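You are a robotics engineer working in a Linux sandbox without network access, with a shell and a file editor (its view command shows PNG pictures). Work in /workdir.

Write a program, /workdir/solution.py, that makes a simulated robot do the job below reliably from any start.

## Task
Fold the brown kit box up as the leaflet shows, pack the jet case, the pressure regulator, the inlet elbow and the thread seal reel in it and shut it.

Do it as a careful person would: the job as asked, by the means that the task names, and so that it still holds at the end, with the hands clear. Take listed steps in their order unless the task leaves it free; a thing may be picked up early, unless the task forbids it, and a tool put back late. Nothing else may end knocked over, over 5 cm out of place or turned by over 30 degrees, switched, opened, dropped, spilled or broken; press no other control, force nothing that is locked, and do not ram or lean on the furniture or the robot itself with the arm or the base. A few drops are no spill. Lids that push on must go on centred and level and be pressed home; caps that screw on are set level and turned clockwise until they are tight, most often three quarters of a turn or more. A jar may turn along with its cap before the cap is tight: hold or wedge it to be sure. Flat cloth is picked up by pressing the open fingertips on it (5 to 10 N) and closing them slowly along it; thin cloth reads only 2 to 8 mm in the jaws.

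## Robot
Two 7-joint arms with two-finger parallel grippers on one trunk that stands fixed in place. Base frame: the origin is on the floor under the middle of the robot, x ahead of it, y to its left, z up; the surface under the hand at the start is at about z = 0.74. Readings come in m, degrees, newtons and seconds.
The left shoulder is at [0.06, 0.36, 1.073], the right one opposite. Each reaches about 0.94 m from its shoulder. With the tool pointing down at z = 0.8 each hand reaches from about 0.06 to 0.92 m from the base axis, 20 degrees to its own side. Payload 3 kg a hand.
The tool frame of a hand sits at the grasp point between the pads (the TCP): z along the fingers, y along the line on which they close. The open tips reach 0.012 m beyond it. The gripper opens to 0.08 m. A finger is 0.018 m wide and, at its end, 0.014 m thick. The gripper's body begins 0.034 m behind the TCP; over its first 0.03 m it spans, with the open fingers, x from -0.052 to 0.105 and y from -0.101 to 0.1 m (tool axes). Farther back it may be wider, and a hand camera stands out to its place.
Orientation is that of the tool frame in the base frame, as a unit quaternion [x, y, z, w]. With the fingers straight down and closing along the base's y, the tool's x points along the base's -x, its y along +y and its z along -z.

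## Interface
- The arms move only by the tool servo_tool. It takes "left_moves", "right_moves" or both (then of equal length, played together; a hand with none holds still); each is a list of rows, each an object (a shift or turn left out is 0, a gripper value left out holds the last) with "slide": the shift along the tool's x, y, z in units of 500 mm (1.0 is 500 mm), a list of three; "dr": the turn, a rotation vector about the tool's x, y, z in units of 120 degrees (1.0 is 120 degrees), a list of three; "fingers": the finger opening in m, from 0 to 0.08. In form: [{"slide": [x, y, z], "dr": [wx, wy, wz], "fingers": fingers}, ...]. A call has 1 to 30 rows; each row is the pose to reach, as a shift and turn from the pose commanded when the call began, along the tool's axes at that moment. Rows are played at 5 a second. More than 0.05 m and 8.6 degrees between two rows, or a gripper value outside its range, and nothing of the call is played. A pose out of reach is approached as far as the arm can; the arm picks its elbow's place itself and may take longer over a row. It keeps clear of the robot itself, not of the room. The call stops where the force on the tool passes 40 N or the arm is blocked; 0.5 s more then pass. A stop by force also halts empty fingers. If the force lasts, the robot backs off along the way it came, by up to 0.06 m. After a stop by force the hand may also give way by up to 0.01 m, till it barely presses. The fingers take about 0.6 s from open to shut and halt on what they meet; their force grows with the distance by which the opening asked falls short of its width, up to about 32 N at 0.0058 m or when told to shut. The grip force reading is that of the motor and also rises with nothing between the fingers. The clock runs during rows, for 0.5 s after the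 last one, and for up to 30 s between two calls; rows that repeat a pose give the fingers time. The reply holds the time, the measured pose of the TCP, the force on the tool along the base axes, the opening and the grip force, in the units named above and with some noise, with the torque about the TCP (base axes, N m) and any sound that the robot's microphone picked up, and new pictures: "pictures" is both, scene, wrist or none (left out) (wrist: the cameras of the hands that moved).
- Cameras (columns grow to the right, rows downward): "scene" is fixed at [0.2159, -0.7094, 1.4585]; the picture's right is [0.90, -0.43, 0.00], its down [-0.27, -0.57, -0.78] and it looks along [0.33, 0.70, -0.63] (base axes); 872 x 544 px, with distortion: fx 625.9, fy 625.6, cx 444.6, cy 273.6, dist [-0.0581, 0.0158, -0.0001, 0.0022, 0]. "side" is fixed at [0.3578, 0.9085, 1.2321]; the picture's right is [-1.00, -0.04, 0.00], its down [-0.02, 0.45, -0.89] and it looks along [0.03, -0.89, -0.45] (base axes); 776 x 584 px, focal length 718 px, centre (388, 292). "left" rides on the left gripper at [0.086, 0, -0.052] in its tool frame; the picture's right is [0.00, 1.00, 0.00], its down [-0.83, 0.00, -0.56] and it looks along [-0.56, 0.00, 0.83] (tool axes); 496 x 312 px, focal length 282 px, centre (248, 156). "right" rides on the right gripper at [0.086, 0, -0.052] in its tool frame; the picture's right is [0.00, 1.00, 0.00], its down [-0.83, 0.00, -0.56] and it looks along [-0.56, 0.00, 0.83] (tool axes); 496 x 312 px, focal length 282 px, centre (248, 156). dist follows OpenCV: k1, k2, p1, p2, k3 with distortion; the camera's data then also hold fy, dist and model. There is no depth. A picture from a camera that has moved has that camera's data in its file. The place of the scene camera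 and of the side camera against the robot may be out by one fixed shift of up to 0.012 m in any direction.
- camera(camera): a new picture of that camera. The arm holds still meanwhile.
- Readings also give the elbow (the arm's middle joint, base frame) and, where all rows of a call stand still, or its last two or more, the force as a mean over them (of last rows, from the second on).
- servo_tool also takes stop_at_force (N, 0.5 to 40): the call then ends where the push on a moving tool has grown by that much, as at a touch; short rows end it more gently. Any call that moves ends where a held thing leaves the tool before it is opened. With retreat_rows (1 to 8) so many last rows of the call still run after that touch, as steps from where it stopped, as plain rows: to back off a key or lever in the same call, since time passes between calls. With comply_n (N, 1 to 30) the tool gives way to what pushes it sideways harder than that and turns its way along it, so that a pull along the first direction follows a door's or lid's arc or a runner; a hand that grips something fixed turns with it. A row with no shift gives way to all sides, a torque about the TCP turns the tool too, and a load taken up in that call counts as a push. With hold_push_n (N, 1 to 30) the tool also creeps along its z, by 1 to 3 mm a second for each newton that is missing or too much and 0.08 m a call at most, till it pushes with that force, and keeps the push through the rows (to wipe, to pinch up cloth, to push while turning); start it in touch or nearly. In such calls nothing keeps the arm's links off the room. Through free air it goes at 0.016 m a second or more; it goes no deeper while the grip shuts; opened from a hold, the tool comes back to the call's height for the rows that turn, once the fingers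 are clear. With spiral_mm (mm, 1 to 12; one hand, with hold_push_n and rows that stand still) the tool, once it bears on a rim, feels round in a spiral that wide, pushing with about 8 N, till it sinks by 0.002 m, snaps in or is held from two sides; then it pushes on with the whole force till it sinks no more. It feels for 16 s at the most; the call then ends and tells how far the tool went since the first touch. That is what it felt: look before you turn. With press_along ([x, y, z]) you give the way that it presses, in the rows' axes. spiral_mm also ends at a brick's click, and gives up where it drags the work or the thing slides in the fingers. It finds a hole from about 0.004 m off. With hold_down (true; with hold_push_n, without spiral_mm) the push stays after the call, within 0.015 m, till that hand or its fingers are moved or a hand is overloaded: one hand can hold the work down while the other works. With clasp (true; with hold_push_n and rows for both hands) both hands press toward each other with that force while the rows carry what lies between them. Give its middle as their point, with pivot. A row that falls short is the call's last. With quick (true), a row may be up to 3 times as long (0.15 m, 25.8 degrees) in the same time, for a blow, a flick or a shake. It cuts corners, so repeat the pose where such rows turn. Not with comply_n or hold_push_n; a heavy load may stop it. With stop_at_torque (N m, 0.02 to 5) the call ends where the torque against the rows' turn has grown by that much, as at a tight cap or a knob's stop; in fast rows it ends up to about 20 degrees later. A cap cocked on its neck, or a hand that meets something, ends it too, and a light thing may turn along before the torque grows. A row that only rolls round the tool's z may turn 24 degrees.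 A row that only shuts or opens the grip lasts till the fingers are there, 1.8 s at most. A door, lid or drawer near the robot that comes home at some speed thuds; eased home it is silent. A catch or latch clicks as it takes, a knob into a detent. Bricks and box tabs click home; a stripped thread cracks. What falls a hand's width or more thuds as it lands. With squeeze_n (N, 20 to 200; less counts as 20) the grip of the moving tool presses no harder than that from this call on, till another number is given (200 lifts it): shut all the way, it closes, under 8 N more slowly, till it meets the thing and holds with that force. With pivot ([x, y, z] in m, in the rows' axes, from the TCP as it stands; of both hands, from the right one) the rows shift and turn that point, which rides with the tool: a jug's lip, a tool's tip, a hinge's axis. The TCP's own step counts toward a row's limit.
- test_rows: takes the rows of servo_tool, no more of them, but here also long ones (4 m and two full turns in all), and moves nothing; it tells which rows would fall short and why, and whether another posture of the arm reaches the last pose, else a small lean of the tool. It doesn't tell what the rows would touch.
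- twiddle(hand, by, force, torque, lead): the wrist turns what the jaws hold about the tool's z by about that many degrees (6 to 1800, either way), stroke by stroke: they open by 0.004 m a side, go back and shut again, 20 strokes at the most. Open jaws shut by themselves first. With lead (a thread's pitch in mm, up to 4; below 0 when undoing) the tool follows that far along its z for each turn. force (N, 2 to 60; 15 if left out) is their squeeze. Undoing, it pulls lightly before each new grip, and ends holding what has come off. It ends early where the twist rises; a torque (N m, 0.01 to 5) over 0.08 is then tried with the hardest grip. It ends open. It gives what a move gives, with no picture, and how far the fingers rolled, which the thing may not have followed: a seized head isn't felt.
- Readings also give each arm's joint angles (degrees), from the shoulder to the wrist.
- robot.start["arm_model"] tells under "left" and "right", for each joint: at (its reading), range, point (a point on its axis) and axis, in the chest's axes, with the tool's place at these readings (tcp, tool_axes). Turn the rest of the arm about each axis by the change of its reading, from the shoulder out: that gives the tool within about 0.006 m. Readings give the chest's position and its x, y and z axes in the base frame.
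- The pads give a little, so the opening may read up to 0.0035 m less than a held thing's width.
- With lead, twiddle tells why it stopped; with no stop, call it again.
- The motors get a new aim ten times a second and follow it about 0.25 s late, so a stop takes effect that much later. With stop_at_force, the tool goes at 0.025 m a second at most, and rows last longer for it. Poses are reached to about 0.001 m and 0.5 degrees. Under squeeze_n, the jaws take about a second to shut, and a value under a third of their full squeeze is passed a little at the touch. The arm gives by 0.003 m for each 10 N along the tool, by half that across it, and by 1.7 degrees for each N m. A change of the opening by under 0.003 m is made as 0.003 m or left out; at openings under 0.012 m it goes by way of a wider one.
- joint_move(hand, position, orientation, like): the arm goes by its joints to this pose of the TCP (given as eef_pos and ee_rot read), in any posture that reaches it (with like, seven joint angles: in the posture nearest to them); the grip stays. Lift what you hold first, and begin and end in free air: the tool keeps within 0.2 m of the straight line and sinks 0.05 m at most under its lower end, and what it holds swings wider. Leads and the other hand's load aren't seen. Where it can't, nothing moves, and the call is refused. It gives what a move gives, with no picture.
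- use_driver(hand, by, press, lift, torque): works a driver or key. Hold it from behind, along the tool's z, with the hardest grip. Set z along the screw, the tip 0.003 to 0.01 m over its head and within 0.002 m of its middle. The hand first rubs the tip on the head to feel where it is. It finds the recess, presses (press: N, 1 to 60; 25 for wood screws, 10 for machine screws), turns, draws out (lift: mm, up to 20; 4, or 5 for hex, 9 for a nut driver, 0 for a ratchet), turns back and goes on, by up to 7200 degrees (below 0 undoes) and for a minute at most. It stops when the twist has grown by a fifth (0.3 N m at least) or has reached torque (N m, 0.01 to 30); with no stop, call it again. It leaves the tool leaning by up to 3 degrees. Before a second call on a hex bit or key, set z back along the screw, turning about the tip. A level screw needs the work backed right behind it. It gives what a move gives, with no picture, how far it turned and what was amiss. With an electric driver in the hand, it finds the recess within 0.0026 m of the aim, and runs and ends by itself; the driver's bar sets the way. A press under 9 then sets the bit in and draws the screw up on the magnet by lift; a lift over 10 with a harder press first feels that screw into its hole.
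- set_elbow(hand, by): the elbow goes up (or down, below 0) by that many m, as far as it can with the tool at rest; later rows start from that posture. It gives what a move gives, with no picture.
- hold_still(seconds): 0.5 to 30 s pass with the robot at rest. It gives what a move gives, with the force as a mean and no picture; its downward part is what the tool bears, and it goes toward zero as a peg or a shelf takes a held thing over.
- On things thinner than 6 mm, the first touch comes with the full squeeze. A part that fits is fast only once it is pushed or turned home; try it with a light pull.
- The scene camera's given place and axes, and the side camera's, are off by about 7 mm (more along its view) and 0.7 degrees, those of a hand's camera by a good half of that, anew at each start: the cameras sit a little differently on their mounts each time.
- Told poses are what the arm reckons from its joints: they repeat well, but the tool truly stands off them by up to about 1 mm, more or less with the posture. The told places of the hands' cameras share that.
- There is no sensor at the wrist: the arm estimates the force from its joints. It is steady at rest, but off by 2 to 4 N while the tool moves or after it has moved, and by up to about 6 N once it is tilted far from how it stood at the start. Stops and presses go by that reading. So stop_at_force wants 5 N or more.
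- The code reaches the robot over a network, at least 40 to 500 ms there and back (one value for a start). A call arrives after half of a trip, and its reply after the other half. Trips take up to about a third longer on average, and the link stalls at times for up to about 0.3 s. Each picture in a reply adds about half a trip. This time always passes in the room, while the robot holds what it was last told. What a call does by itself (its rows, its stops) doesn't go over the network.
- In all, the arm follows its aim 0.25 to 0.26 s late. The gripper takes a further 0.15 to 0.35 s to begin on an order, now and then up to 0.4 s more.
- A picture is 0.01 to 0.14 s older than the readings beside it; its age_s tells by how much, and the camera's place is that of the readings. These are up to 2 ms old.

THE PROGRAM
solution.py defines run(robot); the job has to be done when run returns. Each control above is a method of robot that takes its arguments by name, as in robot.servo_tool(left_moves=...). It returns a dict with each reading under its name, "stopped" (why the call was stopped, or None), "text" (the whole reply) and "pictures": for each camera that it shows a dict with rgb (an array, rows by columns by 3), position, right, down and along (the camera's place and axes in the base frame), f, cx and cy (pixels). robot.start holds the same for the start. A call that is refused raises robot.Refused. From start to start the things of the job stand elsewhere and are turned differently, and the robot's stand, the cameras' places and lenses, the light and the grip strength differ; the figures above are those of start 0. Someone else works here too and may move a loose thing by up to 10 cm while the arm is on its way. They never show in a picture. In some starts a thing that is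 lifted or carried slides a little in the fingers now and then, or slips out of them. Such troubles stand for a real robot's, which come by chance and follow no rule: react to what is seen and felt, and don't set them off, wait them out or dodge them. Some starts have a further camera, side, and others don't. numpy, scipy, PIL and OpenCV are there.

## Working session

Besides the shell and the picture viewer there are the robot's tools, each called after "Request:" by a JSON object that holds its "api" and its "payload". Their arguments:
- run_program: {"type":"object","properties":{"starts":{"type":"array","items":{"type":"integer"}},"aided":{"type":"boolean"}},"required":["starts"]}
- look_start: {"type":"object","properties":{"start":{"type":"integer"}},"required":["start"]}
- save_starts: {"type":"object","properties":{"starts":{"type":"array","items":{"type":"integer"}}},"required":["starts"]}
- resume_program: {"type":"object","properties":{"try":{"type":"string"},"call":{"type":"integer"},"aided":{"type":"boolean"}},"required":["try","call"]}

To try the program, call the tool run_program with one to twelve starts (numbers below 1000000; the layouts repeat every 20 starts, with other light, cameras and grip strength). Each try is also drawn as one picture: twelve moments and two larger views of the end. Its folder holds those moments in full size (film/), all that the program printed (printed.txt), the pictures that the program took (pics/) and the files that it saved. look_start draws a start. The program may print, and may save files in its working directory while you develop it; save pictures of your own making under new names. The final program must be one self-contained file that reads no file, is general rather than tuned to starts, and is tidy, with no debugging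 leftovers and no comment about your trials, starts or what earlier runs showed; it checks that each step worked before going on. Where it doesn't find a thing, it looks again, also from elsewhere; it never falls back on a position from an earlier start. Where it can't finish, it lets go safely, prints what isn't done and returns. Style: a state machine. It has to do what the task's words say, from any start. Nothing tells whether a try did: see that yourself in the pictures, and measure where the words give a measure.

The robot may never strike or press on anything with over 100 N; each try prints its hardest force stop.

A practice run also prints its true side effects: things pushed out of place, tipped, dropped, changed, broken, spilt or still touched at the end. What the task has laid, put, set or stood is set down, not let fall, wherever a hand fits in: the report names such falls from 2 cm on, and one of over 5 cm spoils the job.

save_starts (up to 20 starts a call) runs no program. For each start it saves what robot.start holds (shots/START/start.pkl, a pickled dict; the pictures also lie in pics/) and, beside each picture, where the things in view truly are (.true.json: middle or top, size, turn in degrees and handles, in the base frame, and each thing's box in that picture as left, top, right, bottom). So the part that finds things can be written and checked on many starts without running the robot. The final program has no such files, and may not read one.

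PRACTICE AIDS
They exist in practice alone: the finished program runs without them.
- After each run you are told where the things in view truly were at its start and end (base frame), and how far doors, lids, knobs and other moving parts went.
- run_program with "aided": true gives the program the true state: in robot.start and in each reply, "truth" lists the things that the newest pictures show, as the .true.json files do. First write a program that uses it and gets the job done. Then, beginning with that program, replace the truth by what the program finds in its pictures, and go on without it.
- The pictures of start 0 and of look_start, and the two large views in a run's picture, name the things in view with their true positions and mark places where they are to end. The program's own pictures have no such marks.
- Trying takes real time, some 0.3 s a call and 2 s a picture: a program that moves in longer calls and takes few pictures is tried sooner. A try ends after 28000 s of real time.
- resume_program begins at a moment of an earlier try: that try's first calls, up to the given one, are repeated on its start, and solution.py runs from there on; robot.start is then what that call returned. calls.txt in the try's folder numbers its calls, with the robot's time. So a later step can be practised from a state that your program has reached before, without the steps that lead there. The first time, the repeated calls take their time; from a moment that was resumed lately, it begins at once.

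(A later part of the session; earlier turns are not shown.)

```bash
cd /workdir && ls && wc -l p*.py && cat p1_base.py p2_model.py
```

```text
build.py
dev.py
e1.py
e2.py
e3.py
e4.py
e5.py
e6.py
e7.py
e8.py
ed.py
f1.py
f10.py
f11.py
f12.py
f13.py
f14.py
f2.py
f3.py
f4.py
f5.py
f6.py
f7.py
f8.py
f9.py
fv.py
ik.py
kin.py
lay.py
lg.sh
lib0.py
lib1.py
mock.py
mont.py
p1_base.py
p2_model.py
p3_vision.py
p4_site.py
p5_arms.py
p6_job.py
pics
runs
shots
solution.py
start0
t1.py
t2.py
t3.py
t4.py
t5.py
t6.py
t7.py
t8.py
tmp
util.py
   59 p1_base.py
  108 p2_model.py
  187 p3_vision.py
  191 p4_site.py
  163 p5_arms.py
  675 p6_job.py
 1383 total
"""Fold the brown kit box as its leaflet shows, pack the four parts and shut it.

The job is a state machine (class Job).  The box is tracked as a hinged model whose outline is
matched to the hand cameras' pictures.  Box frame: origin in the middle of the base on the table,
y toward the lid, x toward the side that is farther from the robot, z up.
"""
import re
from typing import NamedTuple

import cv2
import numpy as np
from scipy.spatial.transform import Rotation

X, Y, Z = np.eye(3)
TABLE = 0.74                    # height of the table top
TIP = 0.0122                    # finger tip beyond the TCP
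HALF = 0.0088                   # half the width of a finger
CARD = 0.002                    # thickness of the card
HANDS = ('left', 'right')


class Trouble(Exception):
    """A step did not come out as it should."""


def vec(*values):
    return np.array(values, float)


def unit(v):
    return np.asarray(v, float) / np.linalg.norm(v)


def rot(axis, degrees):
    return cv2.Rodrigues(unit(axis) * np.radians(degrees))[0]


def cos(degrees):
    return np.cos(np.radians(degrees))


def sin(degrees):
    return np.sin(np.radians(degrees))


def wrap(degrees, period=360):
    return (degrees + period / 2) % period - period / 2


def turn_between(a, b):
    return np.degrees(Rotation.from_matrix(a.T @ b).as_rotvec())


def upright(camera_side):
    """Tool axes with the fingers straight down and the camera toward camera_side."""
    x = unit(camera_side)
    return np.column_stack([x, np.cross(-Z, x), -Z])


# ---------------------------------------------------------------- the box as a hinged model

SIDE_X, EAR_Y, BASE_Y = 0.096, 0.075, 0.078         # creases, measured on the flat blank
WALL, TOP_Y, LID_Y, WING_X, FLAP_Y = 0.0506, -0.1344, 0.1287, 0.0922, 0.2762
SIDE_EDGE, FRONT_EDGE, WING_EDGE, FLAP_EDGE = 0.1467, -0.1838, 0.134, 0.319


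def both_halves(half):
    return half + [(-x, y) for x, y in reversed(half)]


def make_panels():
    """name: (parent, a point of the crease, direction away from the crease, flat outline)"""
    panels = {
        'base': (None, (0, BASE_Y), (0, -1), both_halves([(SIDE_X, -BASE_Y), (SIDE_X, BASE_Y)])),
        'front': ('base', (0, -BASE_Y), (0, -1), both_halves([(SIDE_X, -BASE_Y), (SIDE_X, -LID_Y)])),
        'top': ('front', (0, -LID_Y), (0, -1), both_halves([(0.094, -LID_Y), (0.094, TOP_Y)])),
        'inner': ('top', (0, TOP_Y), (0, -1), both_halves([
            (0.094, TOP_Y), (0.091, FRONT_EDGE), (0.070, FRONT_EDGE), (0.068, -0.1865),
            (0.037, -0.1865), (0.035, FRONT_EDGE)])),
        'back': (None, (0, BASE_Y), (0, 1), both_halves([(SIDE_X, BASE_Y), (SIDE_X, LID_Y)])),
        'lid': ('back', (0, LID_Y), (0, 1), both_halves([(WING_X, LID_Y), (WING_X, FLAP_Y + 0.001)])),
        'flap': ('lid', (0, FLAP_Y), (0, 1), both_halves([(0.087, FLAP_Y), (0.075, FLAP_EDGE)]))}
    ears = {-1: [(0.0975, EAR_Y), (0.145, EAR_Y), (0.145, 0.1175), (0.1355, 0.136), (0.0975, 0.136)],
            1: [(0.0975, EAR_Y), (0.145, EAR_Y), (0.145, 0.1135), (0.1355, 0.132), (0.0975, 0.132)]}
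    wing = [(WING_X, 0.133), (0.105, 0.138), (0.117, 0.149), (0.128, 0.1685), (WING_EDGE, 0.1815),
            (WING_EDGE, 0.2543), (WING_X, 0.271)]
    side = [(SIDE_X, -EAR_Y), (SIDE_EDGE, -EAR_Y), (SIDE_EDGE, EAR_Y), (SIDE_X, EAR_Y)]
    for s in (1, -1):
        panels['side', s] = ('base', (s * SIDE_X, 0), (s, 0), [(s * x, y) for x, y in side])
        panels['wing', s] = ('lid', (s * WING_X, 0), (s, 0), [(s * x, y) for x, y in wing])
        for e, ear in ears.items():
            panels['ear', s, e] = (('side', s), (0, e * EAR_Y), (0, e), [(s * x, e * y) for x, y in ear])
    return panels


PANELS = make_panels()


def hangs_on(name, creases):
    """Whether a panel moves with one of those creases."""
    return name is not None and (name in creases or hangs_on(PANELS[name][0], creases))


def rim_samples(outline, spacing=0.005):
    """Points along a panel's rim, each with a second point a little farther along."""
    points = []
    for a, b in zip(np.array(outline), np.roll(outline, -1, axis=0)):
        length = np.linalg.norm(b - a)
        count = int(length / spacing) if length > 0.008 else 0
        for t in (np.arange(count) + 0.5) / max(count, 1):
            points.append([a + (b - a) * t, a + (b - a) * (t + 0.001 / length)])
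    return np.array(points)


RIMS = {name: rim_samples(panel[3]) for name, panel in PANELS.items()}


class Box:
    """Place, turn and crease angles of the box.  flip is -1 where its frame is a mirrored one.

    The base and the back wall both turn about the crease between them, measured from the table."""

    def __init__(self, x, y, yaw, flip):
        self.flip = flip
        self.state = {'x': x, 'y': y, 'yaw': yaw, **{name: 0.0 for name in PANELS}}

    def but(self, changes):
        other = Box(0, 0, 0, self.flip)
        other.state = {**self.state, **changes}
        return other

    def axes(self):
        return rot(Z, self.state['yaw']) @ np.diag([1, self.flip, 1])

    def origin(self):
        return vec(self.state['x'], self.state['y'], TABLE)

    def world(self, points):
        return np.asarray(points, float) @ self.axes().T + self.origin()

    def local(self, points):
        return (np.asarray(points, float) - self.origin()) @ self.axes()

    def frames(self):
        """For each panel, the map from the flat blank to the base frame."""
        frames = {}
        for name, (parent, crease, out, _) in PANELS.items():
            axes, shift = frames[parent] if parent else (self.axes(), self.origin())
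            fold = rot(vec(out[1], -out[0], 0), self.state[name])
            pivot = vec(*crease, CARD / 2)
            frames[name] = (axes @ fold, shift + axes @ (pivot - fold @ pivot))
        return frames

    def spot(self, name, x, y):
        """Where a point of the flat blank now is, in the box frame."""
        axes, shift = self.frames()[name]
        return self.local(axes @ vec(x, y, CARD / 2) + shift)

    def height(self):
        return max(slab[..., 2].max() for slab in self.slabs().values()) - TABLE

    def slabs(self):
        """For each panel, the corners of its lower and upper face in the base frame."""
        return {name: np.array([[vec(*p, z) for p in PANELS[name][3]] for z in (0, CARD)]) @ axes.T + shift
                for name, (axes, shift) in self.frames().items()}
```

```bash
cd /workdir && cat p5_arms.py
```

```text
# ---------------------------------------------------------------- the arms

SIDE = {'left': 1, 'right': -1}
DOWN = upright(-X)
FAST = 0.045                    # metres per row in free air
OPEN = 0.08
SHOULDER = {hand: vec(0.06, 0.36 * side, 0) for hand, side in SIDE.items()}


class Pose(NamedTuple):
    place: np.ndarray           # of the TCP
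    axes: np.ndarray
    opening: float = None       # None leaves the fingers as they are
    step: float = FAST          # metres per row on the way there

    def shifted(self, by, step=FAST):
        return Pose(self.place + by, self.axes, None, step)


def lean_and_yaw(axes, hand):
    """Split tool axes into a lean (rotation vector) and a yaw within that wrist's range, in radians."""
    swing = np.cross(-Z, axes[:, 2])
    lean = swing * np.arccos(np.clip(-axes[2, 2], -1, 1)) / (np.linalg.norm(swing) + 1e-12)
    level = cv2.Rodrigues(-lean)[0] @ axes
    inward = wrap(SIDE[hand] * np.degrees(np.arctan2(-level[1, 0], -level[0, 0])) + 35) - 35
    return vec(*lean[:2], np.radians(SIDE[hand] * inward))


def between(start, end, share, hand):
    turn = (1 - share) * lean_and_yaw(start.axes, hand) + share * lean_and_yaw(end.axes, hand)
    axes = cv2.Rodrigues(turn * (1, 1, 0))[0] @ cv2.Rodrigues(turn * Z)[0] @ DOWN
    return Pose(start.place + (end.place - start.place) * share, axes, end.opening)


def rows_needed(start, end, hand):
    turn = np.degrees(lean_and_yaw(end.axes, hand) - lean_and_yaw(start.axes, hand))
    shift = np.linalg.norm(end.place - start.place)
    return int(np.ceil(max(shift / end.step, (np.linalg.norm(turn[:2]) + abs(turn[2])) / 8.3, 1) - 1e-6))


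class Arms:
    """Plays paths of poses and keeps track of what each hand was last told."""

    def __init__(self, robot):
        self.robot, self.reply = robot, robot.start
        self.aim = {hand: self.measured(hand) for hand in HANDS}
        self.clicks = 0

    def measured(self, hand):
        return Pose(vec(*self.reply[f'{hand}_eef_pos']), Rotation.from_quat(self.reply[f'{hand}_ee_rot']).as_matrix())

    def width(self, hand):
        return self.reply[f'{hand}_gripper_width']

    def force(self, hand):
        return vec(*self.reply[f'{hand}_force'])

    def take(self, reply):
        self.reply = reply
        self.clicks += sum(line.count('click') for line in reply['text'].splitlines() if line.startswith('heard'))

    def wait(self, seconds):
        self.take(self.robot.hold_still(seconds=seconds))

    def picture(self, hand):
        return self.robot.camera(camera=hand)['pictures'][hand]

    def play(self, paths, touch=None):
        """Move the hands together through equally many poses each.

        With touch (N) the move ends where the push has grown by that much; returns whether it did."""
        rows = {hand: [] for hand in paths}
        for legs in zip(*[zip([self.aim[hand], *path], path) for hand, path in paths.items()]):
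            count = max(rows_needed(*leg, hand) for hand, leg in zip(paths, legs))
            for hand, leg in zip(paths, legs):
                rows[hand] += [between(*leg, k / count, hand) for k in range(1, count + 1)]
        while any(rows.values()):
            count = min(self.rows_in_a_call(hand, poses) for hand, poses in rows.items())
            earlier = dict(self.aim)
            hitch = self.send({hand: poses[:count] for hand, poses in rows.items()}, touch)
            if not hitch:
                rows = {hand: poses[count:] for hand, poses in rows.items()}
                continue
            if touch and 'as was asked' in hitch:
                return True
            row = min(count, max(map(int, re.findall(r'\d+', hitch.split('(')[0])), default=count))
            if 'left the tool' in hitch:
                # Card that slides off the fingers ends the call and lets the other hand's push go: take both up again.
                for hand in set(HANDS) - set(paths):
                    self.move(hand, earlier[hand]._replace(step=0.002))
                return self.play({hand: poses[row - 1:] for hand, poses in rows.items()}, touch)
            if 'out of reach' in hitch and all(self.is_near(hand, poses[row - 1]) for hand, poses in rows.items()
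                                               if hand in hitch):
                return self.play({hand: poses[row:] for hand, poses in rows.items()}, touch)
            raise Trouble(hitch)
        return False

    def is_near(self, hand, pose):
        place, axes = self.measured(hand)[:2]
        return np.linalg.norm(place - pose.place) < 0.008 and np.linalg.norm(turn_between(axes, pose.axes)) < 7

    def rows_in_a_call(self, hand, poses):
        too_far = [np.linalg.norm(turn_between(self.aim[hand].axes, pose.axes)) > 115 for pose in poses[:30]]
        return too_far.index(True) if any(too_far) else len(too_far)

    def send(self, rows, touch):
        """Play one call.  Returns why it ended early, or None."""
        request = {'stop_at_force': touch} if touch else {}
        for hand, poses in rows.items():
            start = self.aim[hand]
            request[f'{hand}_moves'] = [
                {'slide': ((pose.place - start.place) @ start.axes / 0.5).tolist(),
                 'dr': (turn_between(start.axes, pose.axes) / 120).tolist(),
                 **({} if pose.opening is None else {'fingers': float(pose.opening)})} for pose in poses]
        self.take(self.robot.servo_tool(**request))
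        if self.reply['stopped']:
            self.aim = {hand: self.measured(hand) for hand in HANDS}
            return self.reply['stopped']
        short = next((line for line in self.reply['text'].splitlines() if 'out of reach' in line), None)
        for hand, poses in rows.items():
            self.aim[hand] = self.measured(hand) if short else poses[-1]._replace(opening=None)
        return short

    def move(self, hand, *poses, touch=None):
        return self.play({hand: poses}, touch)

    def grip(self, hand, opening):
        self.move(hand, self.aim[hand]._replace(opening=opening))

    def rise(self, hand, by):
        self.move(hand, self.aim[hand].shifted(Z * by))

    def travel(self, goals, height):
        """Go up, across with the TCP at least height above the table, and down to each hand's goal."""
        paths = {}
        for hand, goal in goals.items():
            start = self.aim[hand]
            level = TABLE + height
            paths[hand] = [start.shifted(Z * max(0, level - start.place[2])),
                           goal._replace(place=goal.place + Z * max(0, level - goal.place[2]), step=FAST), goal]
        self.play(paths)
        for hand in goals:
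            self.raise_elbow(hand)

    def raise_elbow(self, hand):
        """An elbow that has swung sideways brings the forearms together: put it back on top."""
        place, axes = self.aim[hand][:2]
        sideways = unit(np.cross(Z, place - 0.2 * axes[:, 2] - SHOULDER[hand]))
        if abs(sideways @ (self.reply[f'{hand}_elbow'] - SHOULDER[hand])) > 0.08:
            self.take(self.robot.set_elbow(hand=hand, by=0.3))

    def mend_posture(self, hand):
        """Bring an arm whose elbow has wandered back to its easy posture, with the tool where it is."""
        if abs(self.reply[f'{hand}_joint angles'][2]) > 25:
            place, axes = self.aim[hand][:2]
            try:
                self.take(self.robot.joint_move(hand=hand, position=place.tolist(), like=[8, 0, 4, 130, 0, 50, 10],
                                                orientation=Rotation.from_matrix(axes).as_quat().tolist()))
            except self.robot.Refused:
                return
            self.aim[hand] = self.measured(hand)
```

```bash
cd /workdir && sed -n 1,360p p6_job.py
```

```text
# ---------------------------------------------------------------- the job

POSE = {'x': 0.01, 'y': 0.01, 'yaw': 3}                 # how far a loose box may be from where it was
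FROM_BACK = rot(X, -40) @ upright(-Y)                   # a hand that holds down and leans out of the way
FROM_FRONT = rot(X, 40) @ upright(Y)
ON_WALL = rot(X, 38) @ upright(-Y)
WALL_TOP = vec(0, -0.076, 0.053)
LID = FLAP_Y - LID_Y
FLAP = FLAP_EDGE - FLAP_Y
WING = 0.0425
STRIP = [{'front': float(front), 'top': min(bend, 90.0), 'inner': max(bend - 90.0, 0.0)}
         for front in range(0, 91, 6) for bend in range(0, 181, 15)]
PART_TIP = 0.008                                        # height of the finger tips over a part's foot


def arc(radius, start, end, spacing=5):
    return [(radius * cos(a), radius * sin(a)) for a in np.linspace(start, end, int(abs(end - start) / spacing) + 2)]


def on_strip(front, bend, along):
    """How far out from the base and how high a point of the inner wall is."""
    return WALL * cos(front) + along * cos(front + bend), WALL * sin(front) + along * sin(front + bend)


def on_lid(slope, wall, along, out=0.0):
    """A point of the lid, given the slope of the lid and of the back wall."""
    return vec(0, BASE_Y + 0.051 * cos(wall) + along * cos(slope) - out * sin(slope),
               0.001 + 0.051 * sin(wall) + along * sin(slope) + out * cos(slope))


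class Skills:
    """What the states are made of: looking, holding down, folding and carrying."""

    def __init__(self, robot):
        self.arms = Arms(robot)
        self.mounts = {hand: np.zeros(6) for hand in HANDS}
        self.box = self.site = None
        self.parts = {}             # name: (place, turn)
        self.packed = []
        self.holding = {}           # hand: the point of the box that it presses down
        self.scans = ()             # the creases that the present step may leave at any angle

    @property
    def front(self):
        return 'right' if self.box.flip > 0 else 'left'

    @property
    def back(self):
        return 'left' if self.box.flip > 0 else 'right'

    def own_end(self, hand):
        return Y if hand == self.back else -Y

    def at(self, point, axes, offset=(0, 0, TIP), opening=None, step=FAST):
        """The pose that puts the tool's point offset on a point of the box frame."""
        return Pose(self.box.world(vec(*point) - axes @ vec(*offset)),
                    self.box.axes() @ axes @ np.diag([1, self.box.flip, 1]), opening, step)

    def travel(self, goals):
        for hand in goals:
            self.holding.pop(hand, None)
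        self.arms.travel(goals, max(0.10, self.box.height() + 0.05) if self.box else 0.15)

    def rest(self, *hands):
        """Take hands out of each other's way."""
        self.travel({hand: Pose(vec(0.48, 0.42 * SIDE[hand], TABLE + 0.3), DOWN) for hand in hands})
        for hand in hands:
            self.arms.mend_posture(hand)

    # looking

    def look(self, hand):
        return View(self.arms.picture(hand), hand, self.mounts, self.arms.width(hand))

    def overview(self, spread=0.3):
        views = []
        for lean, x, z in ((30, 0.50, 1.17), (8, 0.52, 1.15)):
            self.travel({hand: Pose(vec(x, spread * SIDE[hand], z), rot(Y, lean) @ DOWN, 0.0) for hand in HANDS})
            views += [self.look(hand) for hand in HANDS]
        return views

    def track(self, views, *scans):
        """Bring the model up to date.  Each scan lists the angles at which some creases may be."""
        scanned = {name for candidates in scans for name in candidates[0]}
        pose = {key: slack * (0.4 if self.holding else 1) for key, slack in POSE.items()}
        box = fit_box(views, self.box, pose, (0.015, 0.008, 0.004), unknown=scanned)[0]
        for candidates in scans:
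            box = likeliest(views, box, candidates)
        creases = {name: 4 for name in PANELS if abs(box.state[name]) > 2 or name in scanned}
        box, agreeing = fit_box(views, box, {**pose, **creases}, (0.008, 0.004, 0.002))
        if agreeing < 20 or share_of_table(views, box) > 0.06:
            raise Trouble('the box is not where it was')
        self.box = box

    def viewpoint(self, hand, point, axes):
        """A pose over a point of the box frame, kept far enough from the shoulder to be easy for the arm."""
        pose = self.at(point, axes, opening=0.0)
        away = (pose.place - SHOULDER[hand]) * (1, 1, 0)
        return pose._replace(place=pose.place + unit(away) * max(0, 0.37 - np.linalg.norm(away)))

    def inspect(self, *scans):
        """Look at the whole box from both ends."""
        self.scans = scans
        height = max(0.16, self.box.height() + 0.07)
        self.travel({self.front: self.viewpoint(self.front, (-0.02, -0.16, height), rot(Z, 60) @ DOWN),
                     self.back: self.viewpoint(self.back, (-0.02, 0.28, height), rot(Z, -60) @ DOWN)})
        for hand in HANDS:
            self.arms.mend_posture(hand)
        self.track([self.look(hand) for hand in HANDS], *scans)

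    def check(self, hand, point, *scans):
        """Look at some creases with one hand, from over a point of the box frame."""
        self.travel({hand: self.viewpoint(hand, point, upright(self.own_end(hand)))})
        self.track([self.look(hand)], *scans)

    # holding down

    def hold_down(self, hand, point, axes, way=(), press=0.008):
        """Press on a point with the edges of both finger tips, coming by way of some other points."""
        corner = (HALF * np.sign(-axes[2, 0]), 0, TIP)
        point = vec(*point)
        first, *later = [*way, point + Z * 0.008]
        self.travel({hand: self.at(first + Z * 0.02, axes, corner, OPEN)})
        self.arms.move(hand, *[self.at(p, axes, corner, step=0.012) for p in (first, *later)],
                       *[self.at(point + Z * z, axes, corner, step=step)
                         for z, step in ((0.002, 0.002), (-0.002, 0.001), (-press, 0.002))])
        if self.arms.force(hand)[2] < 7:
            raise Trouble('the box is not under the hand')
        self.holding[hand] = point

    def hold_tray(self):
        """The front hand presses the front wall down, from wherever the tray has tipped to."""
        if self.front not in self.holding:
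            tipped = self.box.state['base']
            self.hold_down(self.front, WALL_TOP, ON_WALL, self.wall_top_way(tipped + 6, 3) if tipped > 4 else ())
            self.box = self.box.but({'base': 0.0})

    def wall_top_way(self, start, end):
        pivot = vec(0, BASE_Y, 0)
        return [pivot + rot(X, -angle) @ (WALL_TOP - pivot) for angle in np.linspace(start, end, 6)]

    # folding

    def finger(self, crease, out, camera_side, opening=OPEN):
        """A function that puts the inner edge of the outer finger tip so far out and up from a crease."""
        axes = rot(np.cross(Z, out), np.degrees(0.0025 / opening)) @ upright(camera_side)
        edge = (0, np.sign(axes[:, 1] @ out) * opening / 2, TIP)
        return lambda u, z, step=0.01: self.at(crease + out * u + Z * (z + 0.0005), axes, edge, opening, step)

    def catch_edge(self, hand, finger, u, z, push):
        """Press a finger pad against the edge at u and z with that force.  Returns how far in it was sent."""
        height = z - 0.005 if z > 0.013 else -0.001
        self.travel({hand: finger(u + 0.008, height + 0.013, FAST)})
        self.arms.move(hand, finger(u + 0.008, height + 0.004, 0.005), finger(u + 0.008, height, 0.001),
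                       finger(u + 0.004, height, 0.002))
        outward = unit(finger(1, 0).place - finger(0, 0).place)
        free, overlap = self.arms.force(hand) @ outward, 0.004
        while True:
            self.arms.move(hand, finger(u - overlap, height, 0.002))
            lack = push + free - self.arms.force(hand) @ outward
            if lack < 1.5 or overlap > 0.011:
                return overlap
            overlap += min(lack / 2500, 0.003)

    def raise_edge(self, hand, name, finger, length, viewpoint):
        """Lift a flat panel by the friction of a finger pad on its edge, till it stays off the table."""
        for _ in range(5):
            if self.box.state[name] > 22:
                return
            overlap = self.catch_edge(hand, finger, length, 0, 0.75 / length)
            way = [(length - np.interp(angle, (20, 45), (overlap, 0.005))) * vec(cos(angle), sin(angle))
                   for angle in range(0, 71, 5)]
            self.arms.move(hand, *[finger(*p) for p in way], finger(0.6 * length, length + 0.005),
                           finger(length + 0.007, length + 0.005, FAST))
            self.check(hand, viewpoint, angles(name, 0, 60))
        if self.box.state[name] <= 22:
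            raise Trouble('a panel does not come off the table')

    def stand_up(self, hand, name, finger, length, angle=90):
        """Hook a raised panel by its edge and bring it upright."""
        start = np.clip(self.box.state[name] - 10, 18, 60)
        way = [(u, z - 0.011) for u, z in arc(length, start, angle, 8)]
        self.travel({hand: finger(way[0][0] + 0.01, way[0][1], FAST)})
        self.arms.move(hand, *[finger(*p) for p in way])

    def fold_over(self, hand, finger, length, lowest):
        """Push an upright panel inward and down to that height, from where it springs back to upright."""
        radius = length - 0.012
        self.arms.move(hand, *[finger(u + 0.001, z + 0.002, 0.008) for u, z in arc(radius, 90, 156, 12)])
        for z in np.arange(0.013, 0.002, -0.002):
            self.arms.move(hand, finger(-radius, z, 0.002))
            if (self.arms.measured(hand).place[2] < finger(-radius, lowest).place[2]
                    or np.linalg.norm(self.arms.force(hand)) > 30):
                break
        self.arms.wait(0.5)
        self.arms.move(hand, *[finger(u + 0.002, z + 0.004, 0.015) for u, z in arc(radius + 0.004, 165, 65, 20)],
                       finger(0.025, length + 0.02, FAST))

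    def fold_side(self, s):
        hand, name, length = self.back, ('side', s), SIDE_EDGE - SIDE_X
        viewpoint = (0, 0.2, 0.16)
        ears = [{('ear', s, -1): float(angle), ('ear', s, 1): float(angle)} for angle in range(-48, 1, 4)]
        self.inspect(angles(name, 0, 100), ears)
        if self.box.state[name] > 78:
            return
        self.hold_down(self.front, (-0.02 * s, -0.123, CARD), rot(X, 45) @ upright(Y), press=0.009)
        self.check(hand, viewpoint)
        finger = self.finger(vec(s * SIDE_X, -0.017, 0), s * X, Y)
        self.raise_edge(hand, name, finger, length, viewpoint)
        self.stand_up(hand, name, finger, length)
        self.fold_over(hand, finger, length, 0.0175)
        self.box = self.box.but({name: 88.0, **ears[6]})
        self.check(hand, viewpoint, angles(name, 30, 100), ears)
        if self.box.state[name] < 76:
            raise Trouble('a side does not stay up')

    def fold_ear(self, s, e):
        """Pinch an ear and turn it well past square about its crease."""
        hand = self.front

        def pose(angle, opening=0.0):
            along = vec(-s * sin(angle), e * cos(angle), 0)
            return self.at(vec(s * SIDE_X, e * EAR_Y, 0.028) + 0.043 * along, upright(s * along), opening=opening, step=0.02)

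        now = self.box.state['ear', s, e]
        start = np.clip(now, 15, 70)
        self.travel({hand: pose(min(now, 70), 0.07)._replace(axes=pose(start).axes)})
        self.arms.move(hand, pose(start, 0.05))
        self.pinch_card(hand)
        self.arms.move(hand, *[pose(angle) for angle in np.linspace(start, 148, 18)])
        self.arms.wait(0.5)
        self.arms.move(hand, *[pose(angle) for angle in np.linspace(140, 88, 8)])
        self.arms.grip(hand, 0.03)
        self.box = self.box.but({('ear', s, e): 84.0})

    def on_flap(self, slope, tilt, x, opening=None, out=0.03, stretch=0.0):
        """The pose that pinches the flap, tilted toward the tray, with lid and back wall at that slope."""
        lean = rot(X, tilt)
        return self.at(on_lid(slope, slope, LID + stretch) + lean @ Z * out + X * x, lean @ DOWN, (0, 0, 0), opening, 0.02)

    def pinch_card(self, hand):
        self.arms.grip(hand, 0.0)
        if not 0.001 < self.arms.width(hand) < 0.005:
            raise Trouble('the card is not between the fingers')

    # the parts

    def note_parts(self, views, grid):
        found = {}
        for view in views:
            for name, sighting in find_parts(view, self.box, self.site, grid).items():
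                if name not in found or sighting[0] < found[name][0]:
                    found[name] = sighting
        self.parts.update({name: sighting[1:] for name, sighting in found.items()})
        return found

    def search_parts(self, names, views=()):
        """Look over the whole table, from one place after another, till those parts are found."""
        missing = set(names) - set(self.note_parts(views, TABLE_GRID))
        for spread in (0.3, 0.45, 0.18):
            if missing:
                missing -= set(self.note_parts(self.overview(spread), TABLE_GRID))
        if missing:
            raise Trouble(f'the {" and the ".join(sorted(missing))} cannot be found')

    def choose_grip(self, hand, name):
        """The pose over a part that keeps fingers and hand farthest from everything else."""
        kind, (place, turn) = PARTS[name], self.parts[name]
        standing = [face for slab in self.box.slabs().values() for face in slab]
        to_box = ROOM.distance_to(ROOM.paint(standing))
        others = [other for key, (other, _) in self.parts.items() if key != name]
        best = None
        for point, direction in kind.grips:
            for yaw in wrap(turn + direction - 90 + vec(0, 180)):
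                inward = wrap(SIDE[hand] * yaw + 35) - 35
                axes = rot(Z, yaw) @ DOWN
                centre = vec(*place, TABLE + PART_TIP + TIP) + rot(Z, turn) @ vec(*point, 0)
                fingers = centre + np.outer((1, -1), axes[:, 1]) * (kind.width / 2 + 0.018)
                body = centre + np.array([(x, y, 0) for x, y in HAND_OUTLINE]) @ axes.T
                room = min([np.linalg.norm(finger[:2] - other) - 0.04 for finger in fingers for other in others] + [1])
                cost = (abs(inward + 30) / 180 + (inward > 95) * 5 + (inward < -170) * 5 + 100 * max(0, 0.015 - room)
                        + 150 * max(0, 0.025 - ROOM.read(self.site.to_stand, body).min())
                        + 10 * max(0, 0.02 - ROOM.read(to_box, fingers).min()))
                if best is None or cost < best[0]:
                    best = (cost, Pose(centre, axes))
        return best[1]

    def pick(self, hand, name):
        """Take a part from where it now is.  Returns its place and turn in the tool frame."""
        kind = PARTS[name]
        opening = min(OPEN, kind.width + 0.024)
        for _ in range(5):
            grip = self.choose_grip(hand, name)
            self.travel({hand: grip.shifted(Z * 0.085)._replace(opening=OPEN)})
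            near = Grid(grip.place[:2] - 0.14, grip.place[:2] + 0.14, 0.001)
            if name not in self.note_parts([self.look(hand)], near):
                self.search_parts([name])
                self.rest(*HANDS)
                continue
            earlier, grip = grip, self.choose_grip(hand, name)
            if np.linalg.norm(grip.place - earlier.place) < 0.012:
                break
        else:
            raise Trouble(f'the {name} is not where it was seen')
        self.arms.move(hand, grip.shifted(Z * 0.06)._replace(opening=opening), grip.shifted(Z * 0.02, 0.02))
        if self.arms.move(hand, grip._replace(step=0.005), touch=10):
            raise Trouble(f'a finger met something by the {name}')
        self.arms.grip(hand, 0.0)
        if abs(self.arms.width(hand) - kind.width) > 0.006:
            raise Trouble(f'the {name} is not between the fingers')

    def carry(self, hand, name, *poses):
        self.arms.move(hand, *poses)
        if self.arms.width(hand) < 0.3 * PARTS[name].width:
            raise Trouble(f'the {name} slipped out')

    def set_down(self, hand, name, pose):
        self.carry(hand, name, pose.shifted(Z * 0.015, 0.02))
        self.arms.move(hand, pose.shifted(Z * 0.0005, 0.003), touch=8)
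        self.arms.grip(hand, min(OPEN, self.arms.width(hand) + 0.008))
        self.arms.move(hand, self.arms.aim[hand].shifted(Z * 0.03, 0.015), self.arms.aim[hand].shifted(Z * 0.08))

    def work_zone(self):
        """Distance to what the blank and the fingers will sweep while the box is folded."""
        goal = self.site.work_place(self.box.flip)
        swept = [goal.world(rectangle(-0.175, 0.175, -0.28, 0.38)), self.box.world(rectangle(-0.19, 0, -0.01, 0.06))]
        for share in np.linspace(0, 1, 8):
            swept += footprint(goal.but({key: goal.state[key] + share * (self.box.state[key] - goal.state[key])
                                         for key in POSE}))
        return ROOM.distance_to(ROOM.paint(swept))

    def free_spot(self, name, zone):
        """The nearest place for a part that is out of the way and easy to reach."""
        spots = ROOM.points
        reach = np.linalg.norm(np.abs(spots) - (0.06, 0.36), axis=-1)
        cost = np.linalg.norm(spots - self.parts[name][0], axis=-1)
        lacks = [3 * (0.06 - zone), 3 * (0.05 - self.site.to_edge), 0.13 - self.site.to_stand, 0.37 - reach,
                 reach - 0.7, 0.15 - np.abs(spots[..., 1]), 10 * (0.02 - self.site.to_edge)]
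        lacks += [0.11 - np.linalg.norm(spots - place, axis=-1) for key, (place, _) in self.parts.items() if key != name]
        cost += 30 * sum(np.maximum(lack, 0) for lack in lacks)
        return spots[np.unravel_index(np.argmin(cost), cost.shape)]


TABLE_GRID = Grid((0.15, -0.85), (0.95, 0.85), 0.002)
HAND_OUTLINE = [(0.105, 0), (-0.052, 0)] + [(x, y) for x in (-0.03, 0.03) for y in (-0.1, -0.05, 0.05, 0.1)]


class Job(Skills):
    """The state machine.  Each state looks first, does what is left of its step and names the next state."""

    def survey(self):
        for spread in (0.3, 0.18, 0.42):
            views = self.overview(spread)
            try:
                self.box = search_box(views, [Box(0, 0, yaw, flip) for flip in (1, -1) for yaw in range(-90, 90, 3)])
                self.track(views)
                break
            except Trouble:
                self.box = None
        else:
```

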